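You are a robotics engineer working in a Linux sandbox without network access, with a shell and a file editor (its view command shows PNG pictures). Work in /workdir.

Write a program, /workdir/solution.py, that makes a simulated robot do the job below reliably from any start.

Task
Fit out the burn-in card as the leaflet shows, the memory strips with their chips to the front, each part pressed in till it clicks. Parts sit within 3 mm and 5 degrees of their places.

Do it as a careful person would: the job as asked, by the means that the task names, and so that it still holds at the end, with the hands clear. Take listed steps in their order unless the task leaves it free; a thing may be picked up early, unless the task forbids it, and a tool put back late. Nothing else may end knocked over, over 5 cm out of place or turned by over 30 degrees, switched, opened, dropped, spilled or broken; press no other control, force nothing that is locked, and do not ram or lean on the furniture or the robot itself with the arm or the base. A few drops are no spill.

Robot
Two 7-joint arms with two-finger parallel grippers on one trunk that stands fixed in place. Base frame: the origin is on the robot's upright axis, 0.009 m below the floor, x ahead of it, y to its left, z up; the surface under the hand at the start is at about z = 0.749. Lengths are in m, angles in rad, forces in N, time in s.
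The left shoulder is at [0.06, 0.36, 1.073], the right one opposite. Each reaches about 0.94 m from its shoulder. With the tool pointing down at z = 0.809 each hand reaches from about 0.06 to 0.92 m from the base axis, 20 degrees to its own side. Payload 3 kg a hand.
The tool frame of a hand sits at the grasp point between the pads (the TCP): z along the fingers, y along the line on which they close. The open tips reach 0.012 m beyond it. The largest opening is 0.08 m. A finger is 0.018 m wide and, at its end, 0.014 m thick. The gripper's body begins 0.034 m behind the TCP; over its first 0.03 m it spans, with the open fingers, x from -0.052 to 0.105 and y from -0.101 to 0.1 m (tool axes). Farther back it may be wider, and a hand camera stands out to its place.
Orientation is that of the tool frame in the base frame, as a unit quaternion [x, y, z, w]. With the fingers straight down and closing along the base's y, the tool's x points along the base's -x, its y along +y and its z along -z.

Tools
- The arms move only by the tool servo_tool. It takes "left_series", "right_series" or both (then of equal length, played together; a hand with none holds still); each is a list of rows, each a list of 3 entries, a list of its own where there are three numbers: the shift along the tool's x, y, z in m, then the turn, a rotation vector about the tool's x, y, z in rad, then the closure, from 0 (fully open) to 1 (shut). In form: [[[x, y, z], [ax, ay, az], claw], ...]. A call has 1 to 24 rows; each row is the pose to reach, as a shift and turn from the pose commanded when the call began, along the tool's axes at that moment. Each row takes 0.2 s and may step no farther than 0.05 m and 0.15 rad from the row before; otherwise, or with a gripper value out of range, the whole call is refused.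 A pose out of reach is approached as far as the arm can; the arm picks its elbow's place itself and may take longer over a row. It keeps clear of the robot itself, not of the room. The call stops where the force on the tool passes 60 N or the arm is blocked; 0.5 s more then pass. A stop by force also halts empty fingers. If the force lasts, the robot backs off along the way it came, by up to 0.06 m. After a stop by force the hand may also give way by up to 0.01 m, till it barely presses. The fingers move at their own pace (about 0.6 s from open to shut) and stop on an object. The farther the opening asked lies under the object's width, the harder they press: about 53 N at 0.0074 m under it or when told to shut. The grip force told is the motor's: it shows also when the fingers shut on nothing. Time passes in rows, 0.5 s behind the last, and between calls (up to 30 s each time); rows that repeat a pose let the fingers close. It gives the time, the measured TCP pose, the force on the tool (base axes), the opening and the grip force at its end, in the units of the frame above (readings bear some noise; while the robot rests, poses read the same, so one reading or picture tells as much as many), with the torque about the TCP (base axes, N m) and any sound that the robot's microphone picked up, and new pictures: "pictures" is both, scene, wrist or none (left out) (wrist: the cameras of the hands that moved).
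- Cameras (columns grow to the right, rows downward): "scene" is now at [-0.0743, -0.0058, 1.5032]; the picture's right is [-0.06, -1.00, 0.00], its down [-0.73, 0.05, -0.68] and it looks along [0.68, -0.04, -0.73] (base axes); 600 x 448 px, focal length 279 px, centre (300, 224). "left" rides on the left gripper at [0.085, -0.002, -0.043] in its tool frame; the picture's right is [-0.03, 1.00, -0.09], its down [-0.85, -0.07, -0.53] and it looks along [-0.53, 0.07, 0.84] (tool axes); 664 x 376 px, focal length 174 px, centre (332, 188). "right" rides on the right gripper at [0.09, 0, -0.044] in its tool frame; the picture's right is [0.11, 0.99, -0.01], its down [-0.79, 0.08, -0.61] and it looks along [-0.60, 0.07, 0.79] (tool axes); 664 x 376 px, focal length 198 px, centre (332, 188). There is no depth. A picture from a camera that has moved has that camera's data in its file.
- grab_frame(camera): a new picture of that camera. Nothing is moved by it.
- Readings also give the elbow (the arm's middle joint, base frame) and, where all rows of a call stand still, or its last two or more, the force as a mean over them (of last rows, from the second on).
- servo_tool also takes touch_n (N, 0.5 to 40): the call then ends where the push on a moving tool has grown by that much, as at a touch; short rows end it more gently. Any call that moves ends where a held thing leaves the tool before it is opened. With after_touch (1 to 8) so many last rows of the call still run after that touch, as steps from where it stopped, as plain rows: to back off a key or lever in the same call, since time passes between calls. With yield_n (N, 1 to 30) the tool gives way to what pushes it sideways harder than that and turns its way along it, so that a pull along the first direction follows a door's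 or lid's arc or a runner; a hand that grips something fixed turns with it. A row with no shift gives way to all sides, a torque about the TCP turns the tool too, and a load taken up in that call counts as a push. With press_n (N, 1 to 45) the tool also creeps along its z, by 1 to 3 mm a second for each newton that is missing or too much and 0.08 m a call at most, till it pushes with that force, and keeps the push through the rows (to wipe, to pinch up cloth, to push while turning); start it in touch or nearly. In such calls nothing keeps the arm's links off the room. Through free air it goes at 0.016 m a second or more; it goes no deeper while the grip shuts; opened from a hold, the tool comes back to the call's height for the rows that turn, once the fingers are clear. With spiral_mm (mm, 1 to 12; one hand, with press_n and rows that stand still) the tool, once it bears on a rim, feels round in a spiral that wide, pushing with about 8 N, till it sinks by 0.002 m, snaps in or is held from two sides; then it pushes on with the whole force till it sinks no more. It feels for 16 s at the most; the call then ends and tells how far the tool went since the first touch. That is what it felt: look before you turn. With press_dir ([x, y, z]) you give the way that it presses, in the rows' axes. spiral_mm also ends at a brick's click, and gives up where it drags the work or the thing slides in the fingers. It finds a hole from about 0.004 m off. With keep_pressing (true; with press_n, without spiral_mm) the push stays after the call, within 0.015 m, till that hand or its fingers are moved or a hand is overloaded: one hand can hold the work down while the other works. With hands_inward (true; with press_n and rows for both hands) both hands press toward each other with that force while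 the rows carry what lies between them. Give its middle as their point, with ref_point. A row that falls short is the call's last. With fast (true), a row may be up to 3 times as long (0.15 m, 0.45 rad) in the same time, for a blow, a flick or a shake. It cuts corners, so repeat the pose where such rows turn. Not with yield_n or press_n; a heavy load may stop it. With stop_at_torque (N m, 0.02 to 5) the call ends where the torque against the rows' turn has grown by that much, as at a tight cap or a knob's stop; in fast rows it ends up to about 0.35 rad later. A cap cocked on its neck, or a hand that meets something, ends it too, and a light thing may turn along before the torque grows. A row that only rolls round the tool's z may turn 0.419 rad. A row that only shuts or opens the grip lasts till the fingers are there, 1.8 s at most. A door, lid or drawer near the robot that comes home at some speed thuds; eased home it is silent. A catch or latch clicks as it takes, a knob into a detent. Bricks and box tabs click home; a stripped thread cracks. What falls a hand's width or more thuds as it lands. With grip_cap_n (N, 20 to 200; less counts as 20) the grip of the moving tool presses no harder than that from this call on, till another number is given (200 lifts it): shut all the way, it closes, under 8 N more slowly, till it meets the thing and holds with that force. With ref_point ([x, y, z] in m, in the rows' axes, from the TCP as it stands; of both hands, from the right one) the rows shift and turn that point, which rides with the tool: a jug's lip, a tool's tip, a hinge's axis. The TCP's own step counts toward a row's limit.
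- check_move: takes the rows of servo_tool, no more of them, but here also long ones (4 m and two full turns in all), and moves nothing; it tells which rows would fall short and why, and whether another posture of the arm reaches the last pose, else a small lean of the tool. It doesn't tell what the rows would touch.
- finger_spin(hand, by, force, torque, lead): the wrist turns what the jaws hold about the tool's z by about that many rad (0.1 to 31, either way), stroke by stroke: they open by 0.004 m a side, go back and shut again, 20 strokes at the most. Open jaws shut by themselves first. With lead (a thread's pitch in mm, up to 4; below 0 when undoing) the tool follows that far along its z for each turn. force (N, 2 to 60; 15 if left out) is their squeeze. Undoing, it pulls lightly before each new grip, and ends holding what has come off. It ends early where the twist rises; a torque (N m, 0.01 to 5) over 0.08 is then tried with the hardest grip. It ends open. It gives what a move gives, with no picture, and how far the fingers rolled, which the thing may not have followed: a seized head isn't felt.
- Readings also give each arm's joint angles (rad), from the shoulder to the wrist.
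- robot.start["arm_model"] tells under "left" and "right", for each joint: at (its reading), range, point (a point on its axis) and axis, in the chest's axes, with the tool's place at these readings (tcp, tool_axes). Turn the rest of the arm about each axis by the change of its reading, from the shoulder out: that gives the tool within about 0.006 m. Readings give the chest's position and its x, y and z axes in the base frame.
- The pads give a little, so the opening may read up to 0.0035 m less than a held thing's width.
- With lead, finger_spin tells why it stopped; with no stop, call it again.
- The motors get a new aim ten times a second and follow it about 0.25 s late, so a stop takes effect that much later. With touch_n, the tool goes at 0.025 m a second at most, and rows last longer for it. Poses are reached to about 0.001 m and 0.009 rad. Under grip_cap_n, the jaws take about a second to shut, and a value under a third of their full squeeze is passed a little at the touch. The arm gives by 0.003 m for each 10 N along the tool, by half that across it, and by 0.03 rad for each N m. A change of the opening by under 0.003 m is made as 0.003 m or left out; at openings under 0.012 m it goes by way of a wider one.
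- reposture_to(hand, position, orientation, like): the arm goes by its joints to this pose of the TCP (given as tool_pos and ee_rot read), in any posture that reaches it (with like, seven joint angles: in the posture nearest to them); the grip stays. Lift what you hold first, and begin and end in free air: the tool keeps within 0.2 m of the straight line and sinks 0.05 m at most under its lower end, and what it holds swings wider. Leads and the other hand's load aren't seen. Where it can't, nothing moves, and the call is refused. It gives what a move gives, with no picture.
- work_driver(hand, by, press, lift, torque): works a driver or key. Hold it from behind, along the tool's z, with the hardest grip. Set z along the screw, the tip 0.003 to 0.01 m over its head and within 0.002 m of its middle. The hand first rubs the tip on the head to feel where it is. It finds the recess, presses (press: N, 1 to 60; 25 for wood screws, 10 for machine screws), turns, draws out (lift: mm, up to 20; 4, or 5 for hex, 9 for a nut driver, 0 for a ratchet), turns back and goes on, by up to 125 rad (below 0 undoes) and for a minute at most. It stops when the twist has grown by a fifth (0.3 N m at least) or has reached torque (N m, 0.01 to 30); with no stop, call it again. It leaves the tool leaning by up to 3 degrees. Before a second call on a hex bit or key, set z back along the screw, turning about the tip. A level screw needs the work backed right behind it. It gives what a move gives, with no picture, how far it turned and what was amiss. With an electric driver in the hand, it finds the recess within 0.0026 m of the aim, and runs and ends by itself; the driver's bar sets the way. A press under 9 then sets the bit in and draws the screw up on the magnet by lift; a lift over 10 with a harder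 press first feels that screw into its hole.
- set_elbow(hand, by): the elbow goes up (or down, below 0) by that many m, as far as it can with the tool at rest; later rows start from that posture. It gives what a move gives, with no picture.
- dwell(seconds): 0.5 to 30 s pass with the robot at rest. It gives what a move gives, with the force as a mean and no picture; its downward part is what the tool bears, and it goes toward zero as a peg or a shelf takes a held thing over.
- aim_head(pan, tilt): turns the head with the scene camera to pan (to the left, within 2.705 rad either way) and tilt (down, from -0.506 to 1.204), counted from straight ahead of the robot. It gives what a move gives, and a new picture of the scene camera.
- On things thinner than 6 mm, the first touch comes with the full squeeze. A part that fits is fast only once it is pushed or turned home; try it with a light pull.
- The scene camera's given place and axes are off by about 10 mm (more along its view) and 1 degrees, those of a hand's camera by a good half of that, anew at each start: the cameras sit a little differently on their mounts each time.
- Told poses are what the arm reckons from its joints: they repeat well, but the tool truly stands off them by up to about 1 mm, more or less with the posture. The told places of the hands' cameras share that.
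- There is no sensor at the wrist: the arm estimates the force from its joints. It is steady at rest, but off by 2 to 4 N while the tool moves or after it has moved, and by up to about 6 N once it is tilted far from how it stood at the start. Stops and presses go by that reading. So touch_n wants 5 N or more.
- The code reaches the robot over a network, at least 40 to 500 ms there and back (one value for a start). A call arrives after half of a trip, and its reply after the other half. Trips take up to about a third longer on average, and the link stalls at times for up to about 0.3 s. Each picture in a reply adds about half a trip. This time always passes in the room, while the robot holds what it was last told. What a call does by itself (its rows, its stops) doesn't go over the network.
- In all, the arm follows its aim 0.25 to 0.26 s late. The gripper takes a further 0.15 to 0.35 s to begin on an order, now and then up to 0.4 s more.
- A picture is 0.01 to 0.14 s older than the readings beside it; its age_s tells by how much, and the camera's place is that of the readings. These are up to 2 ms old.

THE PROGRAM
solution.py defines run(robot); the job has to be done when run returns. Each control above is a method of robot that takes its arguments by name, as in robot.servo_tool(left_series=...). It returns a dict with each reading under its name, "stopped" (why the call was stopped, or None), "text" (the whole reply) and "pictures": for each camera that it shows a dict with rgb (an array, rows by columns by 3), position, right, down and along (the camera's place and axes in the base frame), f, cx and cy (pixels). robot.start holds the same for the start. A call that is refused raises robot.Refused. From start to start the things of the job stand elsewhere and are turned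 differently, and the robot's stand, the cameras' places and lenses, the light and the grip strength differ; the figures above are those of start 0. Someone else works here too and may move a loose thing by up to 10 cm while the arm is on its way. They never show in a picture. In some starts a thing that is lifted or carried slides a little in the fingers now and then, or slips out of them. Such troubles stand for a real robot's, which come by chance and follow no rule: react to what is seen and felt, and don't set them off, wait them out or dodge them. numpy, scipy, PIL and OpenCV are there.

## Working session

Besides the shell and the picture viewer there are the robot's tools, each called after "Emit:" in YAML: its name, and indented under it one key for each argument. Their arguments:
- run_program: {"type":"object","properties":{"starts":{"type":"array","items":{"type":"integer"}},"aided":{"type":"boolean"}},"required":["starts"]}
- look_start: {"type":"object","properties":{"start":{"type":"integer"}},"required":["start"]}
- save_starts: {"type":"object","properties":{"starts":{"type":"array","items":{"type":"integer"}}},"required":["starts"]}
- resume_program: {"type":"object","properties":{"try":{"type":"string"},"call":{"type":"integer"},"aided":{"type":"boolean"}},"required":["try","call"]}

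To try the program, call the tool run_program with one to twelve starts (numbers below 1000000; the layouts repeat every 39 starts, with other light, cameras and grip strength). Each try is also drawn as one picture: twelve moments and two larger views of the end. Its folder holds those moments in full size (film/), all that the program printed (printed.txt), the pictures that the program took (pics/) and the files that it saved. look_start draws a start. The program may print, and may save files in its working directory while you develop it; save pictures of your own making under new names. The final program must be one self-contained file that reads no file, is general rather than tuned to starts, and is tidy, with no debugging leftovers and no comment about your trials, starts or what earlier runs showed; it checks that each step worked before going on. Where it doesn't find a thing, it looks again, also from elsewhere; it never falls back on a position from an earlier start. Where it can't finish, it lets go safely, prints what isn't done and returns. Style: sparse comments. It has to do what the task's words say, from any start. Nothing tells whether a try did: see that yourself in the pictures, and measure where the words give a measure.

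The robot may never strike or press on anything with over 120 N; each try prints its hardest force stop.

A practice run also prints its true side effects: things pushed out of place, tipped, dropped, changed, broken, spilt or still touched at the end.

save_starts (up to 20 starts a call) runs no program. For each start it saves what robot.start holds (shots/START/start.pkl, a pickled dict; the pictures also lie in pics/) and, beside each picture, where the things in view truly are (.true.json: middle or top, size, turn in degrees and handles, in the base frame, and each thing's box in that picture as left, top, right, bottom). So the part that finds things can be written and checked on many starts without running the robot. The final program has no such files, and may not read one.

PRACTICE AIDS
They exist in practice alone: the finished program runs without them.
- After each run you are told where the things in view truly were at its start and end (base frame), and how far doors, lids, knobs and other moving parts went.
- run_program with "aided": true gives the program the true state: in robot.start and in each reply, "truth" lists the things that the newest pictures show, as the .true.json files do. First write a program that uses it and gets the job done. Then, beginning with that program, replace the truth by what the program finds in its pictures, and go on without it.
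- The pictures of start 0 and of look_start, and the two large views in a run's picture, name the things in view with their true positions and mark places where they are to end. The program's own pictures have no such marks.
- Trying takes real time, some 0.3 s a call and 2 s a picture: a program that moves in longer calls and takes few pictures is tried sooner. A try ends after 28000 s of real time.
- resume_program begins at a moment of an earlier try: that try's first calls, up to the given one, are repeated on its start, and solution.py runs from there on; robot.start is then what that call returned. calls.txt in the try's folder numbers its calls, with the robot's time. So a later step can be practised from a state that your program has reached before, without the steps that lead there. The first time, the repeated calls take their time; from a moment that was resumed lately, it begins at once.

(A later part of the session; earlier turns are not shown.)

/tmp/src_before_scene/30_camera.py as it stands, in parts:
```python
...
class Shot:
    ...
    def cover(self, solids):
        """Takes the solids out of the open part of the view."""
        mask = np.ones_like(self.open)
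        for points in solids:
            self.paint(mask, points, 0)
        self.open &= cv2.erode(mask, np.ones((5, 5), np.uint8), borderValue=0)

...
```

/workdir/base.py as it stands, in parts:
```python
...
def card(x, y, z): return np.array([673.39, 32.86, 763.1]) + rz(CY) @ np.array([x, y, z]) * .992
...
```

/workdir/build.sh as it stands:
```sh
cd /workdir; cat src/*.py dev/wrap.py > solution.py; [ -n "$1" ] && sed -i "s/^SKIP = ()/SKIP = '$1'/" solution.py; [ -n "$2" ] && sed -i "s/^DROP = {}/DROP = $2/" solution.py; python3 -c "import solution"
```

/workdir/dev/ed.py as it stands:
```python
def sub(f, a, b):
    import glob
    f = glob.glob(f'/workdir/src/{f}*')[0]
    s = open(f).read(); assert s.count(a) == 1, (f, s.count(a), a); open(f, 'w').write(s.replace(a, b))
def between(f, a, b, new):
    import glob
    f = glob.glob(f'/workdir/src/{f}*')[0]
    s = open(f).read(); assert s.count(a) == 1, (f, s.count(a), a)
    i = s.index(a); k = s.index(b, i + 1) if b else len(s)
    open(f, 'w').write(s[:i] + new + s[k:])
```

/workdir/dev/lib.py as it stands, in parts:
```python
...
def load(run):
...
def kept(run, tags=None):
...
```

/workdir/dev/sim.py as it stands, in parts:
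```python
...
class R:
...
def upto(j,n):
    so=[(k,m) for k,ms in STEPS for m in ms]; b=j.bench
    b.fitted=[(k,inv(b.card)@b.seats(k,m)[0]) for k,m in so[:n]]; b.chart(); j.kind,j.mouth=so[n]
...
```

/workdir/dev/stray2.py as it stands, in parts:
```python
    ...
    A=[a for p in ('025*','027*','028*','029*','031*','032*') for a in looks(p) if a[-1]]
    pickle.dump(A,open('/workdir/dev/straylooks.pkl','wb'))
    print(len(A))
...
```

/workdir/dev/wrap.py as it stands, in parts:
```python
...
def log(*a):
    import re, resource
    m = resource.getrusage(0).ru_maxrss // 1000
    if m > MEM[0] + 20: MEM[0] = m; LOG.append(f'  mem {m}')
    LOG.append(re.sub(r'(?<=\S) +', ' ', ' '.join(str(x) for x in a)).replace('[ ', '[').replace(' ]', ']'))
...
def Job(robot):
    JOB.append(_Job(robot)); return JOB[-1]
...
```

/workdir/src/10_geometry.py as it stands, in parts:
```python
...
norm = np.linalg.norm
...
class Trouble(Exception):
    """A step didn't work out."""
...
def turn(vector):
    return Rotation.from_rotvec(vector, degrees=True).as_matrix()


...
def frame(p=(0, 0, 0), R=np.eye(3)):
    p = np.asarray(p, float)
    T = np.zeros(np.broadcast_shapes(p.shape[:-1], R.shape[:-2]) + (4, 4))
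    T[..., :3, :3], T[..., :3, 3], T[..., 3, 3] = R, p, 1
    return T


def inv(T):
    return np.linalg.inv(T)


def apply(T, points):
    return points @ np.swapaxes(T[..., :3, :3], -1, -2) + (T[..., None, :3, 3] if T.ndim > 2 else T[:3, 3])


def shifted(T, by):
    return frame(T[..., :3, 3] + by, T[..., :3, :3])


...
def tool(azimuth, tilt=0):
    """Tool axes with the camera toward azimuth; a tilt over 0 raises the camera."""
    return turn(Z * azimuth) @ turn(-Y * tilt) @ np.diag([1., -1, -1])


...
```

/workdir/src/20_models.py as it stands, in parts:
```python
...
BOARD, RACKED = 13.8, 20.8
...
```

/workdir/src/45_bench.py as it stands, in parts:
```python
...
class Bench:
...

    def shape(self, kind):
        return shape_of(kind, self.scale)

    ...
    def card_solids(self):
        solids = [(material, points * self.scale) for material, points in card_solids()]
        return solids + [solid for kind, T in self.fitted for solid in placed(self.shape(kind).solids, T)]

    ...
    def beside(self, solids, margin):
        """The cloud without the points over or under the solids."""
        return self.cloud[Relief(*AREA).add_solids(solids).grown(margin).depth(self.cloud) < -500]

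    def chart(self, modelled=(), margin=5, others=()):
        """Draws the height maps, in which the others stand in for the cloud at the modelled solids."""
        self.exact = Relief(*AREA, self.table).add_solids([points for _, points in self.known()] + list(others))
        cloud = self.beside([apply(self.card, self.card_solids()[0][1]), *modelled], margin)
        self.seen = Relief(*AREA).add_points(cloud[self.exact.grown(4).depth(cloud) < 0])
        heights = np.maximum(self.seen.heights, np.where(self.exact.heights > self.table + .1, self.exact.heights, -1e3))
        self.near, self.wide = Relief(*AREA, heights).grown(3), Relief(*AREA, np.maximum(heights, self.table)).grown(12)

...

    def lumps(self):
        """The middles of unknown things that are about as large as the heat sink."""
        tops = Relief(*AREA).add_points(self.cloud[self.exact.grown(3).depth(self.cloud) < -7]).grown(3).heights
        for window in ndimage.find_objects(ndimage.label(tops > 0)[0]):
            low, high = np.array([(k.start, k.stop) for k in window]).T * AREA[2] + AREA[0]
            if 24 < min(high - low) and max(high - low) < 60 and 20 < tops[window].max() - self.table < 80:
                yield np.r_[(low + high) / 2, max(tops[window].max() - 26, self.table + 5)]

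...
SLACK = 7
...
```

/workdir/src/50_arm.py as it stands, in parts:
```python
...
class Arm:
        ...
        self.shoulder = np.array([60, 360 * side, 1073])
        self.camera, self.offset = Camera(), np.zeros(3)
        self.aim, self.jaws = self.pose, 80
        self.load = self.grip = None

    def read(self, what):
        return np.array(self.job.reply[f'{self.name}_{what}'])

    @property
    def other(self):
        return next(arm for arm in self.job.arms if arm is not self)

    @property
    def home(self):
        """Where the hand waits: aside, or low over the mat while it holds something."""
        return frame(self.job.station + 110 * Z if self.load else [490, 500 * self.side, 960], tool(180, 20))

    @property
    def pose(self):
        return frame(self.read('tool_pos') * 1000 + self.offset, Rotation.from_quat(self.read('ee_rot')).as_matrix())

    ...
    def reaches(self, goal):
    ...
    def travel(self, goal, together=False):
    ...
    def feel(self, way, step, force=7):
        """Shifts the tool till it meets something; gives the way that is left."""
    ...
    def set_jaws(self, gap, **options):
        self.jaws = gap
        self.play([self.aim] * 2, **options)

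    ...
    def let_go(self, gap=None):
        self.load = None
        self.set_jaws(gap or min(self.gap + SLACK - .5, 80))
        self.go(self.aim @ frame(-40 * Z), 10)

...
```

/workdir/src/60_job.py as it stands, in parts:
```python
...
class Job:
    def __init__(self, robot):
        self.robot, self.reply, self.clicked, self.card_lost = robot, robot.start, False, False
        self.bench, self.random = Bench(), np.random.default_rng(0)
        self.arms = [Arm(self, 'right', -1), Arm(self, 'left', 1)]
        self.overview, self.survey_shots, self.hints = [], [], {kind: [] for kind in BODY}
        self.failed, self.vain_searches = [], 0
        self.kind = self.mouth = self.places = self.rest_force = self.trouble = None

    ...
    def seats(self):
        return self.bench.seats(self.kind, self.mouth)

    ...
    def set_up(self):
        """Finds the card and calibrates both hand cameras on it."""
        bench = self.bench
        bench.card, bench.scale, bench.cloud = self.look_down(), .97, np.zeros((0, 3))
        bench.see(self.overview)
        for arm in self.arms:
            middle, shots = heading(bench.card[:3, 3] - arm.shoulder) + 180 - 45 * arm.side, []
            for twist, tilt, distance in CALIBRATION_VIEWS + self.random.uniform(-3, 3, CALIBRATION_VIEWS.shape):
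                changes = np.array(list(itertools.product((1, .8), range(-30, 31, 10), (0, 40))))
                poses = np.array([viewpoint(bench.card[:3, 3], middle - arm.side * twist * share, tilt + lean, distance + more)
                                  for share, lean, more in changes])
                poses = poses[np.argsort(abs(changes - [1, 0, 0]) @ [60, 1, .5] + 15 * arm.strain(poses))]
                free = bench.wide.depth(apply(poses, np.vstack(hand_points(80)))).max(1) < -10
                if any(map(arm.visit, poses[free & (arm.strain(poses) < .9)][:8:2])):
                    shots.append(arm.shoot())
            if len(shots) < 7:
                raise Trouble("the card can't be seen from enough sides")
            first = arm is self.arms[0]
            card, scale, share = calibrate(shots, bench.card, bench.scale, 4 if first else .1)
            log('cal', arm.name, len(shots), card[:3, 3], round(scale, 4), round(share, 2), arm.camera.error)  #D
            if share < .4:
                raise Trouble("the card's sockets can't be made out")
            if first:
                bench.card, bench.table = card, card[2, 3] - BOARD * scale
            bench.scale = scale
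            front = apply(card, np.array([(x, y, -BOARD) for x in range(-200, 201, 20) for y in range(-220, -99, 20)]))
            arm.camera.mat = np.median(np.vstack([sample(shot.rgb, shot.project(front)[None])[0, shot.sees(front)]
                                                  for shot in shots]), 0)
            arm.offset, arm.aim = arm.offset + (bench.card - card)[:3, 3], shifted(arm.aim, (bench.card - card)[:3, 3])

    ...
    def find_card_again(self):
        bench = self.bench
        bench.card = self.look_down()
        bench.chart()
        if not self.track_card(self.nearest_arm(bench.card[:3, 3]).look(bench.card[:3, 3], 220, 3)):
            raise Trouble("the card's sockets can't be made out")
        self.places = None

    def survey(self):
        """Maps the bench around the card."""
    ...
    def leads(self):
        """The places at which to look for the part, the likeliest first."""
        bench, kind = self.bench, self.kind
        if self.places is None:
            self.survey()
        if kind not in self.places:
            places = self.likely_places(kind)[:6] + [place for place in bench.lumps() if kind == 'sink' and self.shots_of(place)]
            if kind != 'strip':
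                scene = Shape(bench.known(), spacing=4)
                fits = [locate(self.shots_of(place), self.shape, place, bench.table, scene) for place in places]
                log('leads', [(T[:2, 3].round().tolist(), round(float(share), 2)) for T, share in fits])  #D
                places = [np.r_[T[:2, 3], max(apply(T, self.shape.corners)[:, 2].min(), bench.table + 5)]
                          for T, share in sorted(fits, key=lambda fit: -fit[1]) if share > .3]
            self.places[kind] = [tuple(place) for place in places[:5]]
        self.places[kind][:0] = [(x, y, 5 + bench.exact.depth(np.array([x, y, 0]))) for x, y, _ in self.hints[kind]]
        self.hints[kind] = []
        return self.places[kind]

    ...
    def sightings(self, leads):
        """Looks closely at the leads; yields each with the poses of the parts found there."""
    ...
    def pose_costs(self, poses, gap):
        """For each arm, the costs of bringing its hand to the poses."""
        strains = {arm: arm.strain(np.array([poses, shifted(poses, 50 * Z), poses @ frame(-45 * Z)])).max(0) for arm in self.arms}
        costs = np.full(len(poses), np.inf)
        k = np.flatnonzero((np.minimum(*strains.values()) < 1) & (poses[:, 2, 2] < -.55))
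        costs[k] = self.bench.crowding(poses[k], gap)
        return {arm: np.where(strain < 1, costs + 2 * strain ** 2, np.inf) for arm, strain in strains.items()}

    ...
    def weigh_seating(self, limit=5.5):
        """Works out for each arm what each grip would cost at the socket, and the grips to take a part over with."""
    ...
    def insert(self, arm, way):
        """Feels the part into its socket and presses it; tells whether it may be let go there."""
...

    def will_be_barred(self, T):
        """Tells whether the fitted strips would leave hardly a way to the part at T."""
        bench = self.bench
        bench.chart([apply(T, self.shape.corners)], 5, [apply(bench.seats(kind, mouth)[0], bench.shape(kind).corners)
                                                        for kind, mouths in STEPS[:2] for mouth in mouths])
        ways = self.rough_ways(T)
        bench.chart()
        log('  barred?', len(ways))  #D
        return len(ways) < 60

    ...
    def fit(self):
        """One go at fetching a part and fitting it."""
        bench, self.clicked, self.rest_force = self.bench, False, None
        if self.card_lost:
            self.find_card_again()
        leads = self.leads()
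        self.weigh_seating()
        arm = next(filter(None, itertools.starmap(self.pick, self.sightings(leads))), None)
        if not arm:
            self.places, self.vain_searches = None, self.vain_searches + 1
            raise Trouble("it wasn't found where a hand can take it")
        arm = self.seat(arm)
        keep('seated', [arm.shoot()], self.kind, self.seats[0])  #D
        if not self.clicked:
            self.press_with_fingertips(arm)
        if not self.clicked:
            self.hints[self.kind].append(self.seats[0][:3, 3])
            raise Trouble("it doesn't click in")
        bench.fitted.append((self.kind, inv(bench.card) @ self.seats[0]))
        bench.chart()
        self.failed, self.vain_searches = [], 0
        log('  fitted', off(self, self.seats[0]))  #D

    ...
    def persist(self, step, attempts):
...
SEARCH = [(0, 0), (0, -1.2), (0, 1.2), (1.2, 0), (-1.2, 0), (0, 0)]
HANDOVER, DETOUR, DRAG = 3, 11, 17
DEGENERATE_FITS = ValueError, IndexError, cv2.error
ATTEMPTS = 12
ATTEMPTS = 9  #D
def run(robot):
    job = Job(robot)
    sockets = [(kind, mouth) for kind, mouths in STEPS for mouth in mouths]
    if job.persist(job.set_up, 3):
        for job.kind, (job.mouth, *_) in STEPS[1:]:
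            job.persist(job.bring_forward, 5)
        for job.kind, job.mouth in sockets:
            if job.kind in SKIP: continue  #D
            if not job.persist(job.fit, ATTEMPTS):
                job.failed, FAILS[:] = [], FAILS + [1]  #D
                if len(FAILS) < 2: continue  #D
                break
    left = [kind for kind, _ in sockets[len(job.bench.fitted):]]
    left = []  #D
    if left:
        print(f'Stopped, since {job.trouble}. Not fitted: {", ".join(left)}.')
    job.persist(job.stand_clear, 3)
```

```bash
cd /workdir && cat > /tmp/e.py <<'E'
import sys; sys.path.insert(0,'/workdir/dev')
from ed import *
sub('45', '''    def lumps(self):''', '''    def cover(self, shift):
        """How much the card would run into if it were shifted."""
        around = apply(inv(shifted(self.card, shift)), self.beside([self.base], 8))
        return np.sqrt((abs(around) < [*self.card_solids()[0][1].max(0)[:2] + 8, 30]).all(1).sum())

    def lumps(self):''')
sub('45', '''    def shape(self, kind):''', '''    @property
    def base(self):
        return apply(self.card, self.card_solids()[0][1])

    def shape(self, kind):''')
sub('45', "self.beside([apply(self.card, self.card_solids()[0][1]), *modelled], margin)", "self.beside([self.base, *modelled], margin)")
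sub('60', '''    def will_be_barred(self, T):''', '''    def make_room(self):
        """Draws the card a little forward if a hand could hardly get at its hindmost slot."""
        bench = self.bench
        self.leads()
        self.weigh_seating()
        if any(takers and takers[0][0] < 4 for takers in self.takers.values()):
            return
        hands, angles = self.seats[0] @ frame(9 * Z, np.array([tool(0), tool(180)])), np.arange(-90, 91, 10)
        pulls = (self.card_home - bench.card[:3, 3] - CARD_SHIFT * turn(np.outer(angles, Z)) @ bench.card[:3, 1]) * [1, 1, 0]
        costs = [np.min(list(self.pose_costs(shifted(hands, pull), SLACK).values()), initial=6) + bench.cover(pull) / 20 for pull in pulls]
        pull = pulls[np.argmin(costs + abs(angles) / 60)]
        log('  room', np.round(costs, 1), pull)  #D
        if norm(pull) > 10:
            self.pull_card(pull)
            raise Trouble('the card had to be drawn forward first')

    def pull_card(self, pull):
        """Slides the card over the mat by one of its sockets."""
        bench, width = self.bench, 25 * self.bench.scale
        poses = bench.card @ frame(np.r_[-26, -52, 0] * bench.scale + 14 * Z, np.array([tool(0), tool(180)]))
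        costs = [self.pose_costs(shifted(poses, share * pull), width + SLACK) for share in (0, 1)]
        ways = sorted(itertools.product(self.arms, (0, 1)), key=lambda way: sum(cost[way[0]][way[1]] for cost in costs))
        for arm, pose in ((arm, poses[k]) for arm, k in ways if costs[0][arm][k] < np.inf and arm.reaches(poses[k])):
            arm.jaws, self.card_lost = width + SLACK, True
            arm.travel(shifted(pose, 30 * Z))
            if arm.feel(-30 * Z, 3) < 2:
                arm.set_jaws(0, grip_cap_n=20)
                log('  card held', arm.name, arm.gap, arm.read('ft_force'))  #D
                if abs(arm.gap - width) < 4:
                    arm.feel(pull, 2, 30)
                log('  card pulled', (arm.pose - pose)[:3, 3], arm.read('ft_force'))  #D
            return arm.let_go()

    def will_be_barred(self, T):''')
sub('60', '''        bench, self.clicked, self.rest_force = self.bench, False, None
        if self.card_lost:
            self.find_card_again()
''', '''        bench, self.clicked, self.rest_force = self.bench, False, None
''')
sub('60', '''        if self.places is None:
            self.survey()
''', '''        if self.card_lost:
            self.find_card_again()
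        if self.places is None:
            self.survey()
''')
sub('60', "bench.card, bench.table = card, card[2, 3] - BOARD * scale", "bench.card, bench.table, self.card_home = card, card[2, 3] - BOARD * scale, card[:3, 3]")
sub('60', "self.kind = self.mouth = self.places = self.rest_force = self.trouble = None", "self.kind = self.mouth = self.places = self.card_home = self.rest_force = self.trouble = None")
sub('60', "HANDOVER, DETOUR, DRAG = 3, 11, 17\n", "HANDOVER, DETOUR, DRAG = 3, 11, 17\nCARD_SHIFT = 35\n")
sub('60', '''    if job.persist(job.set_up, 3):
''', '''    job.kind, job.mouth = sockets[0]
    if job.persist(job.set_up, 3):
        job.persist(job.make_room, 3)
''')
E
python3 /tmp/e.py && bash build.sh "relay fuse flash sink link" && cat > /tmp/mr.py <<'E'
import sys; sys.path.insert(0,'/workdir/dev')
from sim import *
for r in ('035_start24','029_start17'):
    scale,K=pickle.load(open(f'/workdir/runs/{r}/kept.pkl','rb'))
    sv=[k for k in K if k[0]=='survey'][0]
    j=Job(R()); b=j.bench; b.scale=scale
    b.cloud,b.card,b.stands,b.fitted=sv[2]; b.table=b.card[2,3]-BOARD*scale; j.card_home=b.card[:3,3]
    upto(j,0); j.leads=lambda:0
    for a in j.arms: a.reaches=lambda p,a=a:(print(a.name,p[:3,3],p[:3,0]),False)[1]
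    try: j.make_room()
    except Trouble as e: print(e)
E
python3 /tmp/mr.py; cat src/35_card.py
```

```text
  room [6.  6.  6.  6.  6.  6.  6.  6.  1.5 1.4 0.1 0.  0.4 0.7 1.5 1.6 6.2 6.5 6.6] [-34.99   0.78  -0.  ]
right [633.74  28.43 764.76] [-0.2  -0.98 -0.  ]
left [633.74  28.43 764.76] [-0.2  -0.98 -0.  ]
left [633.74  28.43 764.76] [0.2  0.98 0.  ]
the card had to be drawn forward first
  room [6.6 2.  1.9 0.3 0.2 0.5 0.5 0.5 0.4 0.4 0.3 0.3 0.  2.  2.6 7.5 7.7 7.8 7.8] [-34.8   -3.76  -0.  ]
right [613.78  30.21 767.49] [ 0.11 -0.99  0.  ]
left [613.78  30.21 767.49] [-0.11  0.99 -0.  ]
the card had to be drawn forward first


# ---------------------------------------------------------------- finding the card

def opponent(rgb):
    r, g, b = cv2.split(np.sqrt(cv2.GaussianBlur(rgb.astype(np.float32), (0, 0), .8)))
    return cv2.merge([(r + g + b) / 3, 2 * (r - g), 2 * (g - b)])


@lru_cache
def card_drawing():
    drawing = np.full((301, 301, 3), COLOURS['mat'], np.uint8)
    for material, points in card_solids():
        outline = cv2.convexHull(((points[points[:, 2] < 10, :2] + 150) * 16).astype(np.int32))
        cv2.fillConvexPoly(drawing, outline, COLOURS[material], shift=4)
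    return opponent(drawing)


def match_patch(shot, image, T, scale, middle, half, reach, cell):
    """How like the card's drawing around middle the picture gets within reach, and where."""
    half, reach = np.array(half) // cell, reach // cell
    patch = sample(card_drawing(), np.dstack(np.meshgrid(*[np.arange(-h, h + 1) * cell for h in half])) + middle + 150)
    T = T @ frame(np.r_[middle, 7] * scale)
    flat = shot.flatten(image, T, cell * scale, half + reach)
    _, likeness, _, place = cv2.minMaxLoc(cv2.matchTemplate(flat, patch, cv2.TM_CCOEFF_NORMED))
    return likeness, apply(T, np.r_[np.subtract(place, reach), 0] * cell * scale)


def spot_card(shot, T, reach):
    """The card's apparent pose and scale within reach of T, and the likeness."""
    image = opponent(shot.rgb)
    stages = [(range(-180, 180, 6), (.88, .97, 1.06), reach)] if reach > 50 else []
    for yaws, scales, reach in stages + [((-4, -2, 0, 2, 4), np.arange(.8, 1.16, .03), 45)]:
        tries = [(T @ frame(R=turn(Z * yaw)), scale) for yaw, scale in itertools.product(yaws, scales)]
        likeness, place, T, scale = max((match_patch(shot, image, *each, (0, 0), (108, 90), reach, 3) + each
                                         for each in tries), key=lambda found: found[0])
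        T = frame([*place[:2], T[2, 3]], T[:3, :3])
    return T, scale, likeness


def match_sockets(shot, T):
    """Points of the card and where the picture shows them, in the form of match_edges."""
    T, scale, _ = spot_card(shot, T, 45)
    image, middles = opponent(shot.rgb), [(-76, -52), (-26, -52), (24, -52), (77, -50), (83, 8), (83, 58)]
    places = [match_patch(shot, image, T, scale, middle, (20, 22), 11, 1)[1] for middle in middles]
    points = np.c_[middles, np.full(6, 7)]
    return np.repeat(points, 2, 0), np.repeat(shot.project(np.array(places)), 2, 0), np.tile(np.eye(2), (6, 1)), 12


def calibrate(shots, T, scale, scale_spread):
    """Finds a camera's error and colour balance with the card's pose and scale; also gives the share of agreeing edges."""
    def residuals(x):
        for k, shot in enumerate(shots):
            shot.correct(x[7:13] + np.r_[x[13 + 3 * k:16 + 3 * k], 0, 0, 0])
        return misses(shots, matches, nudged(T, x), x[6] / 100)

    def card_at(x):
        return nudged(T, x) @ np.diag([x[6] / 100] * 3 + [1])

    card, camera = Shape(card_solids(), spacing=2), shots[0].camera
    x = prior = np.r_[np.zeros(6), scale * 100, np.zeros(6 + 3 * len(shots))]
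    spread = [30, 30, 30, .001, .001, 10, scale_spread, 10, 10, 10, 1, 1, 1] + [.1] * 3 * len(shots)
    matches = [match_sockets(shot, T) for shot in shots]
    for soft in (20, 4, 2, 1):
        x, _ = solve(residuals, x, prior, spread, soft)
    residuals(x)
    rims = apply(card_at(x), np.array([(u, v, 7.3) for u in (-84, -76, -68, -34, -26, -18) for v in (-63, -41)]))
    white = np.median(np.vstack([sample(shot.rgb, shot.project(rims)[None])[0] for shot in shots]), 0)
    camera.gain = (200 / np.maximum(white, 40)).astype(np.float32)
    for reach in (3, 2, 1.5, 1.2, 1.2):
        residuals(x)
        matches = [match_edges(shot, card, card_at(x), reach) for shot in shots]
        x, _ = solve(residuals, x, prior, spread, reach / 4)
    camera.error = x[7:13]
    return nudged(T, x), x[6] / 100, agreement(residuals(x), matches)
```

```bash
cd /workdir && bash build.sh && grep -c "make_room" solution.py && grep -n "^SKIP\|^DROP =" solution.py
```

```text
2
2183:SKIP = ()
2184:DROP = {}
```

Emit:
run_program:
  starts: [63,56]

```text
start 63: the program ran to its end; ended at 2251 s after 1349 calls; force stops 0; side effects: none; picture: runs/037_start63/film.png
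truly, at the start (base frame, m): memory strip middle [0.637, 0.256, 0.758], turned -13.0 degrees; memory strip middle [0.631, 0.233, 0.758], turned -13.0 degrees; memory strip middle [0.626, 0.21, 0.758], turned -13.0 degrees; memory strip middle [0.62, 0.187, 0.758], turned -13.0 degrees; flash carrier middle [0.416, -0.133, 0.748], turned -175.0 degrees; flash carrier middle [0.505, -0.274, 0.748], turned -27.0 degrees; heat sink middle [0.695, -0.296, 0.748], turned 108.0 degrees; orange relay middle [0.753, -0.313, 0.745], turned 163.0 degrees; blade fuse middle [0.571, -0.191, 0.747], turned -111.0 degrees; blade fuse middle [0.417, -0.075, 0.739], turned -70.0 degrees; bias link middle [0.505, -0.073, 0.741], turned 14.0 degrees; bias link middle [0.67, -0.235, 0.747], turned 129.0 degrees; scorched contact block middle [0.597, -0.359, 0.751], turned -95.0 degrees; socket thumb nut middle [0.55, -0.479, 0.804], turned -87.0 degrees; memory strip holder middle [0.629, 0.222, 0.745], turned -103.0 degrees; spare part pad middle [0.597, -0.359, 0.74], turned -95.0 degrees
truly, at the end (base frame, m): memory strip middle [0.699, 0.01, 0.768], turned -101.0 degrees; memory strip middle [0.651, 0.019, 0.768], turned -100.0 degrees; memory strip middle [0.675, 0.014, 0.769], turned -101.0 degrees; memory strip middle [0.723, 0.005, 0.768], turned -100.0 degrees; flash carrier middle [0.615, 0.079, 0.763], turned 79.0 degrees; flash carrier middle [0.606, 0.031, 0.763], turned 79.0 degrees; heat sink middle [0.598, -0.018, 0.763], turned -100.0 degrees; orange relay middle [0.695, -0.095, 0.767], turned 80.0 degrees; blade fuse middle [0.659, -0.088, 0.762], turned -100.0 degrees; blade fuse middle [0.632, -0.083, 0.762], turned 80.0 degrees; bias link middle [0.576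, -0.067, 0.764], turned 80.0 degrees; bias link middle [0.604, -0.072, 0.764], turned 79.0 degrees; socket thumb nut middle [0.55, -0.479, 0.804], turned -87.0 degrees; socket thumb nut middle [0.554, -0.559, 0.804], turned -87.0 degrees; pressure plate middle [0.552, -0.519, 0.791], turned -87.0 degrees; guide frame middle [0.552, -0.519, 0.776], turned -87.0 degrees
fitted 12 calls 1349 pics 383 mem 675 cpu 204 ['the card had to be drawn forward first', 'it slipped out of the fingers', 'it slipped out of the fingers', 'it was moved', "it wasn't found where a hand can take it"]

start 56: the program ran to its end; ended at 1562 s after 1024 calls; force stops 0; side effects: none; picture: runs/037_start56/film.png
truly, at the start (base frame, m): memory strip middle [0.636, 0.249, 0.76], turned -16.0 degrees; memory strip middle [0.629, 0.226, 0.76], turned -16.0 degrees; memory strip middle [0.623, 0.204, 0.76], turned -16.0 degrees; memory strip middle [0.616, 0.181, 0.76], turned -16.0 degrees; flash carrier middle [0.785, -0.156, 0.752], turned -111.0 degrees; flash carrier middle [0.709, -0.137, 0.755], turned -35.0 degrees; heat sink middle [0.799, -0.21, 0.75], turned 152.0 degrees; orange relay middle [0.528, 0.123, 0.747], turned -147.0 degrees; blade fuse middle [0.602, -0.281, 0.741], turned -174.0 degrees; blade fuse middle [0.505, -0.062, 0.741], turned -72.0 degrees; bias link middle [0.734, -0.289, 0.743], turned 149.0 degrees; bias link middle [0.526, 0.045, 0.743], turned -151.0 degrees; cube sensor middle [0.627, 0.334, 0.755], turned -107.0 degrees; clamp thumb nut middle [0.682, 0.315, 0.754], turned -107.0 degrees; round sensor middle [0.643, 0.384, 0.759], turned -107.0 degrees; spacer sleeve middle [0.739, 0.298, 0.78], turned -107.0 degrees
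truly, at the end (base frame, m): memory strip middle [0.708, 0.036, 0.769], turned -84.0 degrees; memory strip middle [0.659, 0.03, 0.769], turned -83.0 degrees; memory strip middle [0.683, 0.033, 0.769], turned -83.0 degrees; memory strip middle [0.732, 0.038, 0.769], turned -84.0 degrees; flash carrier middle [0.614, 0.029, 0.765], turned -83.0 degrees; flash carrier middle [0.608, 0.078, 0.765], turned -83.0 degrees; heat sink middle [0.619, -0.019, 0.765], turned -84.0 degrees; orange relay middle [0.734, -0.064, 0.768], turned -83.0 degrees; blade fuse middle [0.671, -0.071, 0.763], turned 96.0 degrees; blade fuse middle [0.697, -0.068, 0.763], turned 96.0 degrees; bias link middle [0.613, -0.072, 0.766], turned 96.0 degrees; bias link middle [0.64, -0.069, 0.766], turned 97.0 degrees; socket thumb nut middle [0.553, -0.471, 0.803], turned -47.0 degrees; pressure plate middle [0.579, -0.499, 0.791], turned -47.0 degrees; socket thumb nut middle [0.606, -0.527, 0.803], turned -47.0 degrees; guide frame middle [0.579, -0.499, 0.776], turned -47.0 degrees
fitted 12 calls 1024 pics 262 mem 661 cpu 150 ["it wasn't found where a hand can take it"]
```

```bash
cd /workdir && cut -c1-190 runs/037_start63/log.txt | sed -n 1,24p; cat dev/why.sh; bash dev/why.sh 63 6 170 | tail -60; echo ======; cut -c1-190 runs/037_start56/log.txt | grep -v "^leads" | sed -n 6,50p;  bash dev/why.sh 56 8 170
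```

```text
  mem 110
strip (-22, 70, 8.1) t 0.0
card like 0.63
  mem 223
cal right 10 [679.89 -6.79 751.64] 0.9907 0.57 [-0.11 -1.78 -1.35 -0.04 -0. 0.46]
cal left 10 [679.67 -7.56 751.11] 0.991 0.63 [2.72 -3.52 14.82 0.81 0.38 -0.38]
strip (-22, 70, 8.1) t 123.5
  mem 333
holder [668.42 -210.94 738.07] 0.49 22
  mem 366
  room [6. 6. 6. 6. 6. 6. 1.5 1. 0.8 0.6 0.9 0.6 1.5 1.5 6. 6.1 6.3 6.5 6.6] [-34.31 6.91 -0.]
  card held right 24.299999999999997 [-1.2 -1.1 0.7]
  card pulled [-27.56 2.85 0.66] [12.8 -2.4 0.4]
TROUBLE the card had to be drawn forward first
strip (-22, 70, 8.1) t 239.2
card like 0.64
  track [0.96 -0.58 -0.1 -0.4] [0.54 0.54 0.53 0.54]
  reposture right [-0.87 0.07 0.59 2.26 -0.14 1.17 -0.2]
   -> [-0.33 0.05 0.04 2.27 -0.1 1.16 -0.23]
  mem 395
holder [668.47 -211.02 738.09] 0.54 28
relay (83, 60, 7.3) t 397.1
leads [([754.0, -311.0], 0.7), ([416.0, -133.0], 0.41), ([571.0, -193.0], 0.17), ([505.0, -272.0], 0.33), ([599.0, -363.0], 0.23), ([412.0, -77.0], 0.22)]
fuse (83, 22, 7.8) t 397.1
r=$(ls -d /workdir/runs/*_start$1 | tail -1); echo "== $r"
grep -v "push\|track\|^holder\|reposture\|   ->\|^  strip\|  change\|  taker\|  mem\|  rack\|^cal\|^card\|fitted off\|heard snap\|down False 0.0\|^None\|confirm.*0\.[5-9][0-9]*$" $r/log.txt | grep -B${2:-5} "^TROUBLE" | sed 's/\(\.[0-9]\)[0-9]*\( \|\]\)\(.*\]\)/\1\2\3/g; s/\.0\([],]\)/\1/g' | cut -c1-${3:-130}
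== /workdir/runs/037_start63
strip (-22, 70, 8.1) t 0.0
strip (-22, 70, 8.1) t 123.5
  room [6. 6. 6. 6. 6. 6. 1.5 1. 0.8 0.6 0.9 0.6 1.5 1.5 6. 6.1 6.3 6.5 6.6] [-34.31 6.91 -0.]
  card held right 24.2 [-1.2 -1.1 0.7]
  card pulled [-27.5 2.85 0.66] [12.8 -2.4 0.4]
TROUBLE the card had to be drawn forward first
--
sink (24, -52, 5.9) t 1255.9
  locate [696.0 -296.31 747.99] 0.67 
  pick right 1.6 w 28 tilt 0 grip [0. 0. 8.] 
  closed 27.7 26.6 59.6 [-1.3 -0.3 -0.1]
  seat cost [inf 1.43]
  lost at [675. -236. 804.]
TROUBLE it slipped out of the fingers
--
  locate [673.0 -234.01 753.41] 0.23 
  locate [677.5 -230.38 754.16] 0.27 
  locate [708.8 -299.1 751.28] 0.6 
  pick right 6.7 w 28 tilt 0 grip [-5.5 0. -10.] 
  closed 27.7 27.5 59.2 [-2.7 0.1 -0.1]
  lost at [706. -289. 779.]
TROUBLE it slipped out of the fingers
--
  fitted 
link (77, -36, 9.5) t 1729.7
leads [([507, -78], 0.75), ([675, -232], 0.73), ([817, 22], 0.33), ([846, 170], 0.36), ([612, -358], 0.13), ([612, -363], 0.1)]
  locate [506.7 -77.82 741.36] 0.78 
  pick left 7.0 w 29 tilt 0 grip [0. 8. -8.] 
  confirm [0. 0. 0. 0.] 0.0
TROUBLE it was moved
--
  pressed True [0. 0.7 1.1 0. -0.2 -0.1]
  fitted 
link (77, -64, 9.5) t 1945.4
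  locate [845.9 174.38 780.85] 0.23 
  locate [822.0 19.78 763.4] 0.22 
  locate [664.6 -232.32 759.93] 0.0 
TROUBLE it wasn't found where a hand can take it
======
cal left 10 [666.92 8.38 752.32] 0.9783 0.68 [-1.22 -0.31 11.72 -0.2 0.28 -0.05]
strip (-22, 70, 8.1) t 107.1
  mem 335
holder [663.21 -182.51 739.9] 0.64 22
  mem 365
relay (83, 60, 7.3) t 179.6
  locate [792.75 -155.25 755.48] 0.16 
fuse (83, 22, 7.8) t 216.8
  locate [792.9 -169.73 769.83] 0.07 
flash (-76, -52, 7.3) t 238.5
  mem 397
  locate [810.53 -153.35 765.75] 0.11 
sink (24, -52, 5.9) t 267.7
link (77, -36, 9.5) t 267.7
strip (-22, 70, 8.1) t 267.7
  locate [675.72 28.25 773.17] 0.23 
  mem 498
  strip [0.4 -0.1 -1. -0. -0. -0.2] 0.68 
  strip [0.4 0.1 -0.9 -0. -0. 0.] 0.57 
  strip [0.7 -0.3 -0.9 0. 0. -0.4] 0.7 
  strip [0.4 0.1 -1. -0. -0. -0.2] 0.65 
  rack [626.78 215.8] 0.65
  mem 533
  pick left 1.7 w 2 tilt 0 grip [0. 0. 10.] 
  confirm [-0.3 0.14 0.03 -0.39] 0.49
  down False 0.0 [2.6 2.6 0.7]
  closed 2.3 2.3 23.4 [3.2 3.8 0.5]
  change 0.0113
  seat cost [0.62]
  track [-0.28 -0.22 -0.01 0.26] [0.68 0.68 0.68 0.68]
  track [-0.02 0. 0.16 -0.05] [0.66 0.67 0.67 0.67]
  touch (0, 0) [0. -0.1 4. -0.2 0.1 -0.1] [-1.5 -2.2 1.1] 
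   push [1.1 -0.3 5.1] [-3. -0. 10.] 3.6
  heard snap
   push [2.2 -0.6 6.8] [-0. -1. 12.] 0.1
  pressed True [-0.1 0. 0.1 -0.1 -0. -0.1]
  fitted 
strip (-22, 45, 8.1) t 397.4
  mem 604
  strip [0.5 -0.2 -0.9 -0. 0. 0.2] 0.67 
  strip [0.4 -0.3 -0.8 0. -0. 0.1] 0.69 
  strip [0.5 0.3 -1. -0. 0. 0.3] 0.62 
  rack [626.71 214.97] 0.72
  pick left 1.9 w 2 tilt 10 grip [1.74 0. 9.85] 
  confirm [-0.36 0.28 -0.01 -0.35] 0.49
== /workdir/runs/037_start56
  closed 26.3 25.6 23.5 [-0.3 -0.2 1.5]
  seat cost [0.9 inf]
  touch (0, 0) [-0.4 -0. 3.5 -0. -0.4 0.5] [4.8 -0.7 0.1] 
  pressed True [-0.2 0.2 -0.4 0.1 -0.5 0.5]
  fitted 
flash (-26, -52, 7.3) t 1066.8
  locate [625.9 -364.62 754.6] 0.28 
  locate [710.4 -141.59 756.49] 0.17 
TROUBLE it wasn't found where a hand can take it
```

View /workdir/runs/037_start63/film.png

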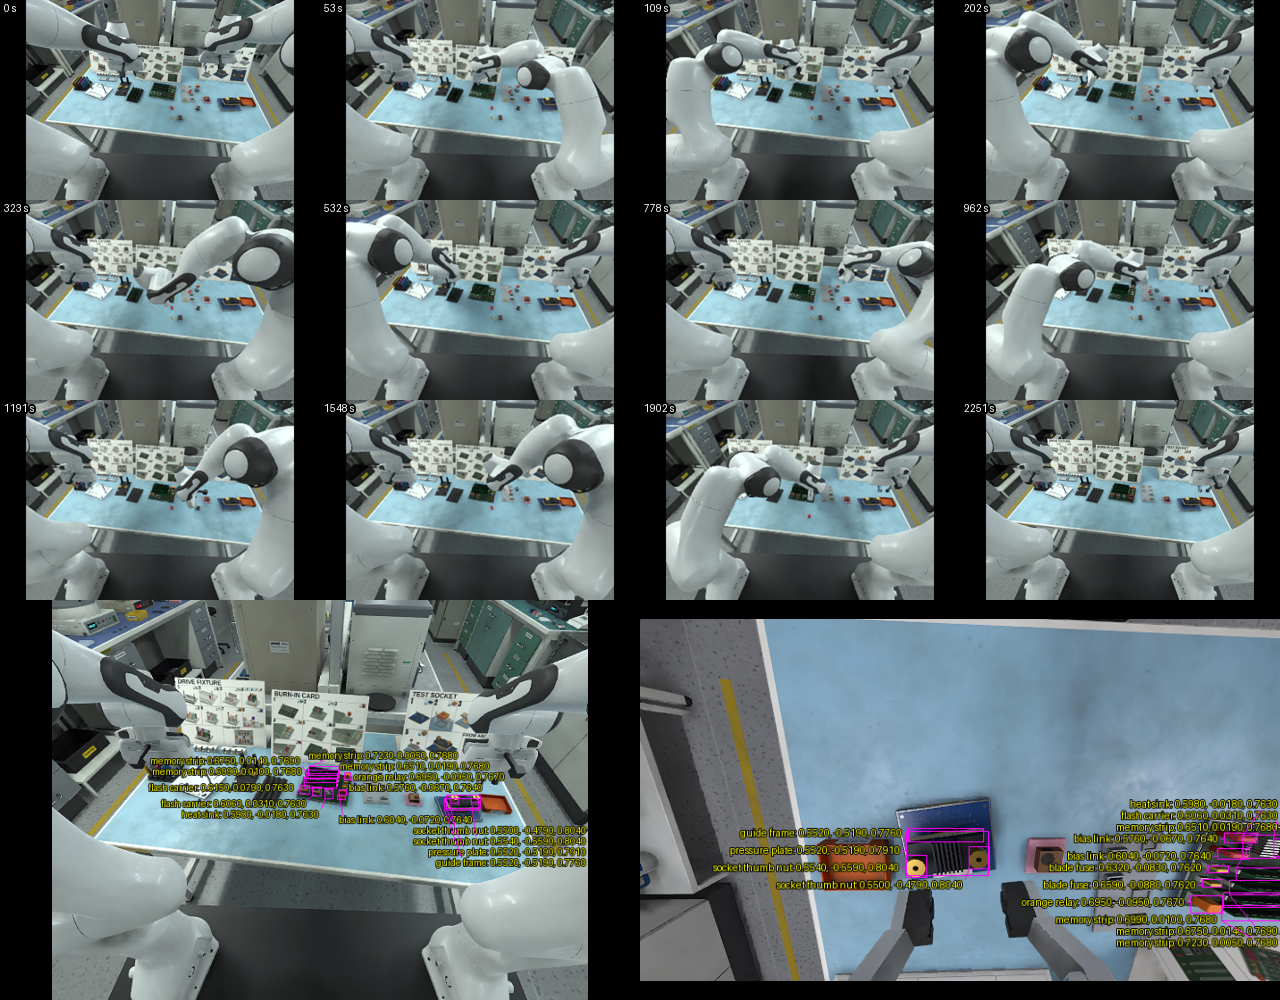

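```bash
cd /workdir/dev && cat > /tmp/hm.py <<'E'
import sys; sys.path.insert(0,'/workdir/dev')
from sim import *
ims=[]
for r in ('029_start17','037_start56','037_start63'):
    scale,K=pickle.load(open(f'/workdir/runs/{r}/kept.pkl','rb'))
    sv=[k for k in K if k[0]=='survey'][0]
    cloud,card=sv[2][:2]
    p=apply(inv(card),cloud); p=p[(abs(p[:,0])<200)&(p[:,1]>-50)&(p[:,1]<330)]
    im=np.full((400,400,3),255,np.uint8); p=p[np.argsort(p[:,2])]
    im[(340-p[:,1]).astype(int),(p[:,0]+200).astype(int)]=cv2.applyColorMap(np.clip(p[:,2]*1.5,0,255).astype(np.uint8),cv2.COLORMAP_JET)[:,0,::-1]
    cv2.rectangle(im,(178-31,340-172),(178+31,340+32),(0,0,0))
    s=np.full((250,400,3),255,np.uint8); q=p[(abs(p[:,0]+22)<35)&(p[:,2]<220)]
    s[(230-q[:,2]).astype(int),(q[:,1]+60).astype(int)]=0
    cv2.rectangle(s,(60-32,230-125),(60+172,230-60),(255,0,0))
    ims.append(np.vstack([im,s]))
wr('a.png',np.hstack(ims))
E
python3 /tmp/hm.py
```

```text
(no output)
```

View /workdir/v/a.png

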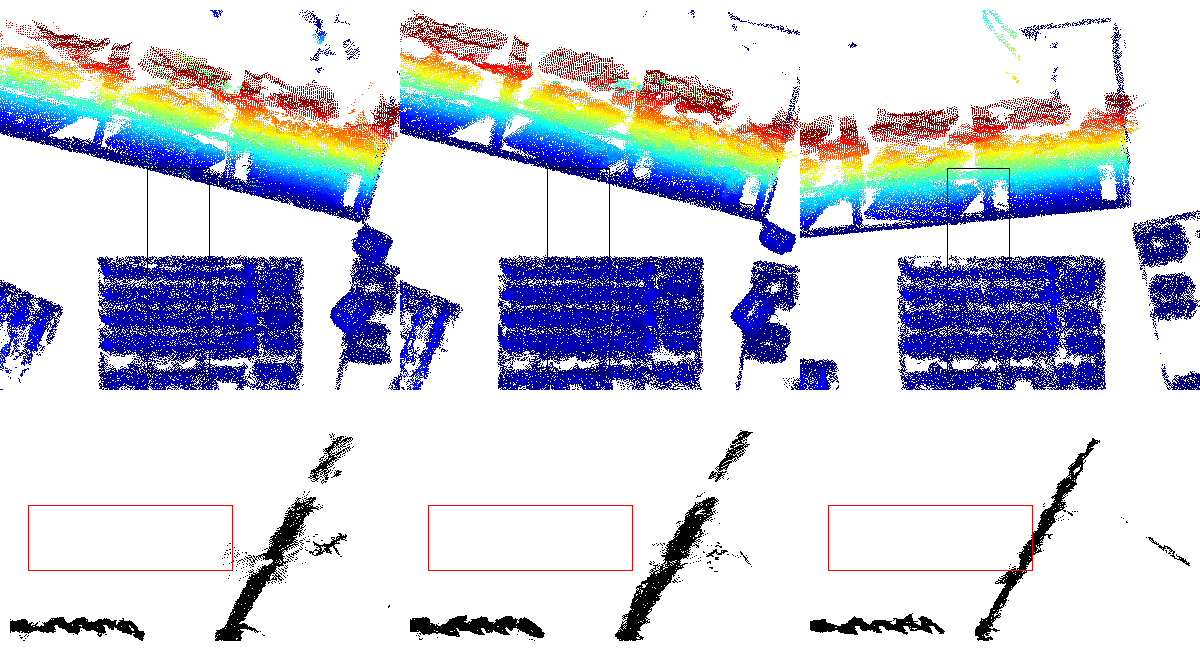

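```bash
cd /workdir && cat > /tmp/e.py <<'E'
import sys; sys.path.insert(0,'/workdir/dev')
from ed import *
sub('60', '''        self.weigh_seating()
        arm = next(filter(None, itertools.starmap(self.pick, self.sightings(leads))), None)
''', '''        self.weigh_seating()
        if not any(self.takers.values()):
            self.places = None
            raise Trouble('no hand gets at its socket')
        arm = next(filter(None, itertools.starmap(self.pick, self.sightings(leads))), None)
''')
E
python3 /tmp/e.py; head -3 runs/035_start25/calls.txt | cut -c1-200; grep -i -n "stop\|force" runs/035_start25/calls.txt | grep -v "as much as" | cut -c1-260 | head; cat dev/force.py
```

```text
1 3.6 s servo_tool
2 5.8 s servo_tool
3 5.8 s grab_frame
import glob,re,numpy as np,collections
S=collections.defaultdict(list); bad=[]
for f in sorted(glob.glob('runs/02[3-9]*/log.txt')+glob.glob('runs/03*/log.txt')):
    kind=None; P=[]
    for l in open(f).read().split('\n'):
        if re.match(r'^(strip|relay|fuse|flash|sink|link) ',l): kind=l.split()[0]
        if l.startswith('  touch') or l.startswith('  fingertips'): P=[]; h0=float(re.search(r'\[(.*?)\]',l)[1].split()[2]) if 'touch' in l else 99
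        m=re.match(r'   push \[.*?\] \[(.*?)\] (\S+)',l)
        if m: P.append((float(m[1].split()[2]),float(m[2])))
        if l.startswith('  pressed'):
            if 'True' in l: S[kind].append((len(P),P[-2] if len(P)>1 else (0,h0),P[-1][1] if P else h0))
            else: bad.append((f[5:16],kind,h0,P))
for k,v in S.items():
    print(k,len(v),np.bincount([n for n,_,_ in v]),'end',np.percentile([e for _,_,e in v],[0,50,100]).round(1))
    for n in range(3,8):
        h=[p[1] for m,p,_ in v if m==n]
        if h: print('   step',n,'height before',np.percentile(h,[0,50,90,100]).round(1))
for b in bad: print(b)
```

```bash
cd /workdir && python3 - <<'E'
import pickle,numpy as np
np.set_printoptions(suppress=True,precision=1,linewidth=200)
Q=pickle.load(open('runs/035_start25/q.pkl','rb')); L=open('runs/035_start25/log.txt').read().split('\n')
for q in Q:
    for n,a in zip('RL',q[3:]):
        f=a[18:21]
        if np.linalg.norm(f)>24: print(q[0],q[2],n,(a[10:13]*1000).round(),f,'|',L[q[1]-1][:70],'|',L[q[1]][:70])
E
grep -n "^!\|heard" runs/035_start25/log.txt | grep -v "heard snap" | head; grep -n "pressed\|touch" runs/035_start25/log.txt | cut -c1-110
```

```text
508 804.1 R [691. -78. 791.] [-3.3 -0.4 28.2] |    push [4. 1.6 13.5] [-4. -1. 23.] 3.2 |   heard snap
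629 992.3 R [ 496. -104.  840.] [ 4.  33.  31.8] |   closed 16.0 17.8 29.8 [0.7 1. 0.5] |   seat cost [3.25 2.08]
629 992.3 L [486. -86. 832.] [ -6.1 -31.1 -28.9] |   closed 16.0 17.8 29.8 [0.7 1. 0.5] |   seat cost [3.25 2.08]
803 1236.6 R [ 736. -181.  791.] [-1.9  0.2 26.9] |    push [1.7 1.3 10.8] [-2. -1. 20.] 1.8 |    push [2.6 1.6 15.] [-2. 0. 26.] 1.8
804 1238.3 R [ 736. -181.  791.] [-4.4 -1.1 35.3] |    push [2.6 1.6 15.] [-2. 0. 26.] 1.8 |    push [3.8 1.9 19.9] [-4. -1. 34.] 1.7
805 1240.1 R [ 736. -181.  790.] [-3.7 -1.2 40.2] |    push [3.8 1.9 19.9] [-4. -1. 34.] 1.7 |   heard snap
966 1501.4 R [ 673. -184.  790.] [-1.9 -0.7 27.7] |    push [2. 1.5 9.3] [-1. -2. 17.] 2.2 |   heard snap
1083 1697.7 R [ 624. -128.  784.] [-0.8 -0.9 27.7] |    push [2. 1.4 9.7] [-2. -2. 20.] -0.3 |    push [2.9 2. 13.7] [-2. -2. 26.] -0.5
1084 1699.5 R [ 624. -128.  783.] [-1.7 -2.3 36.3] |    push [2.9 2. 13.7] [-2. -2. 26.] -0.5 |   heard snap
64:  touch (0, 0) [0.3 -0.1 9.6 0.1 -0.1 0.] [0.9 -1.7 0.4] 
69:  pressed True [-0.4 -0.9 1.6 -0. -0.2 0.]
84:  touch (0, 0) [-0.1 -0. 6.8 0. 0.2 0.1] [-0.8 -0.3 2.3] 
89:  pressed True [-0.3 0.2 0.4 0.1 0.2 0.1]
105:  touch (0, 0) [1.5 -0.7 5.8 0.1 -0.1 -0.1] [-0.3 -1.6 -0.5] 
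111:  pressed True [-0.1 -0.1 -0.3 0.3 0.3 0.1]
126:  touch (0, 0) [1.7 -0.2 6. 0.2 0.2 -0.2] [-0.1 1.3 0.2] 
131:  pressed True [0.6 0.3 -0.2 0.4 0.3 -0.1]
169:  touch (0, 0) [-0.1 0.8 2. -0.2 -0.2 -0.1] [0.6 -0.5 4.8] 
176:  pressed True [0. 1. 0.4 -0.2 -0.4 0.1]
197:  touch (0, 0) [-0.3 1.5 1.3 -0.1 -0.1 -0.] [0.3 0. 1.7] 
201:  pressed True [-0.1 1.6 0.3 0. -0.1 0.3]
228:  touch (0, 0) [0.3 0.8 2.6 0. 0. -0.1] [1.6 -1. 0.7] 
233:  pressed True [0.1 0.7 1. 0.1 -0.1 -0.1]
245:  touch (0, 0) [-0.1 0.5 0.7 -0.1 0.1 0.] [0.2 -0.7 3.4] 
248:  pressed True [-0.1 0.4 -0.6 -0.1 0.1 0.]
259:  touch (0, 0) [-0.1 0.6 3.7 -0. 0. -0.1] [0.9 -0.5 0.2] 
262:  pressed True [-0.6 -0.1 0.2 -0.1 -0.2 -0.1]
274:  touch (0, 0) [-0.5 0.1 0.3 0.2 -0.1 0.1] [1.6 0.3 0.2] 
280:  pressed True [0. 0.2 -1.2 -0. -0.3 0.1]
297:  touch (0, 0) [0.7 0.1 8.4 -0.3 -0.3 0.] [-0.1 -1.1 1.1] 
298:  touch (0, -1.2) [0.1 0.1 7.3 -0.1 -0.3 0.] [0.8 -1.7 0.7] 
303:  pressed True [-0.2 0.2 0.6 -0.4 0.2 0.]
321:  touch (0, 0) [0.3 -0.3 8.5 -0.1 -0.2 -0.1] [0.8 0.2 0.1] 
322:  touch (0, -1.2) [-0.4 -0.3 7.8 -0.1 -0.2 -0.1] [0.6 -0.7 0.2] 
323:  touch (0, 1.2) [1.6 -1. 9.8 -0.1 0. -0.1] [0.8 -0.2 -0.2] 
324:  touch (1.2, 0) [0.8 -1.5 9.4 -0.1 0. -0.1] [0.7 -0.5 0.] 
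325:  touch (-1.2, 0) [0.7 -0.3 8.9 -0.1 0. -0.1] [1.3 0.1 0.] 
326:  touch (0, 0) [0.7 -0.1 8.7 -0. 0. -0.1] [0.3 0. 0.7] 
331:  pressed True [-0. -0.2 0.4 0.1 0.2 -0.1]
```

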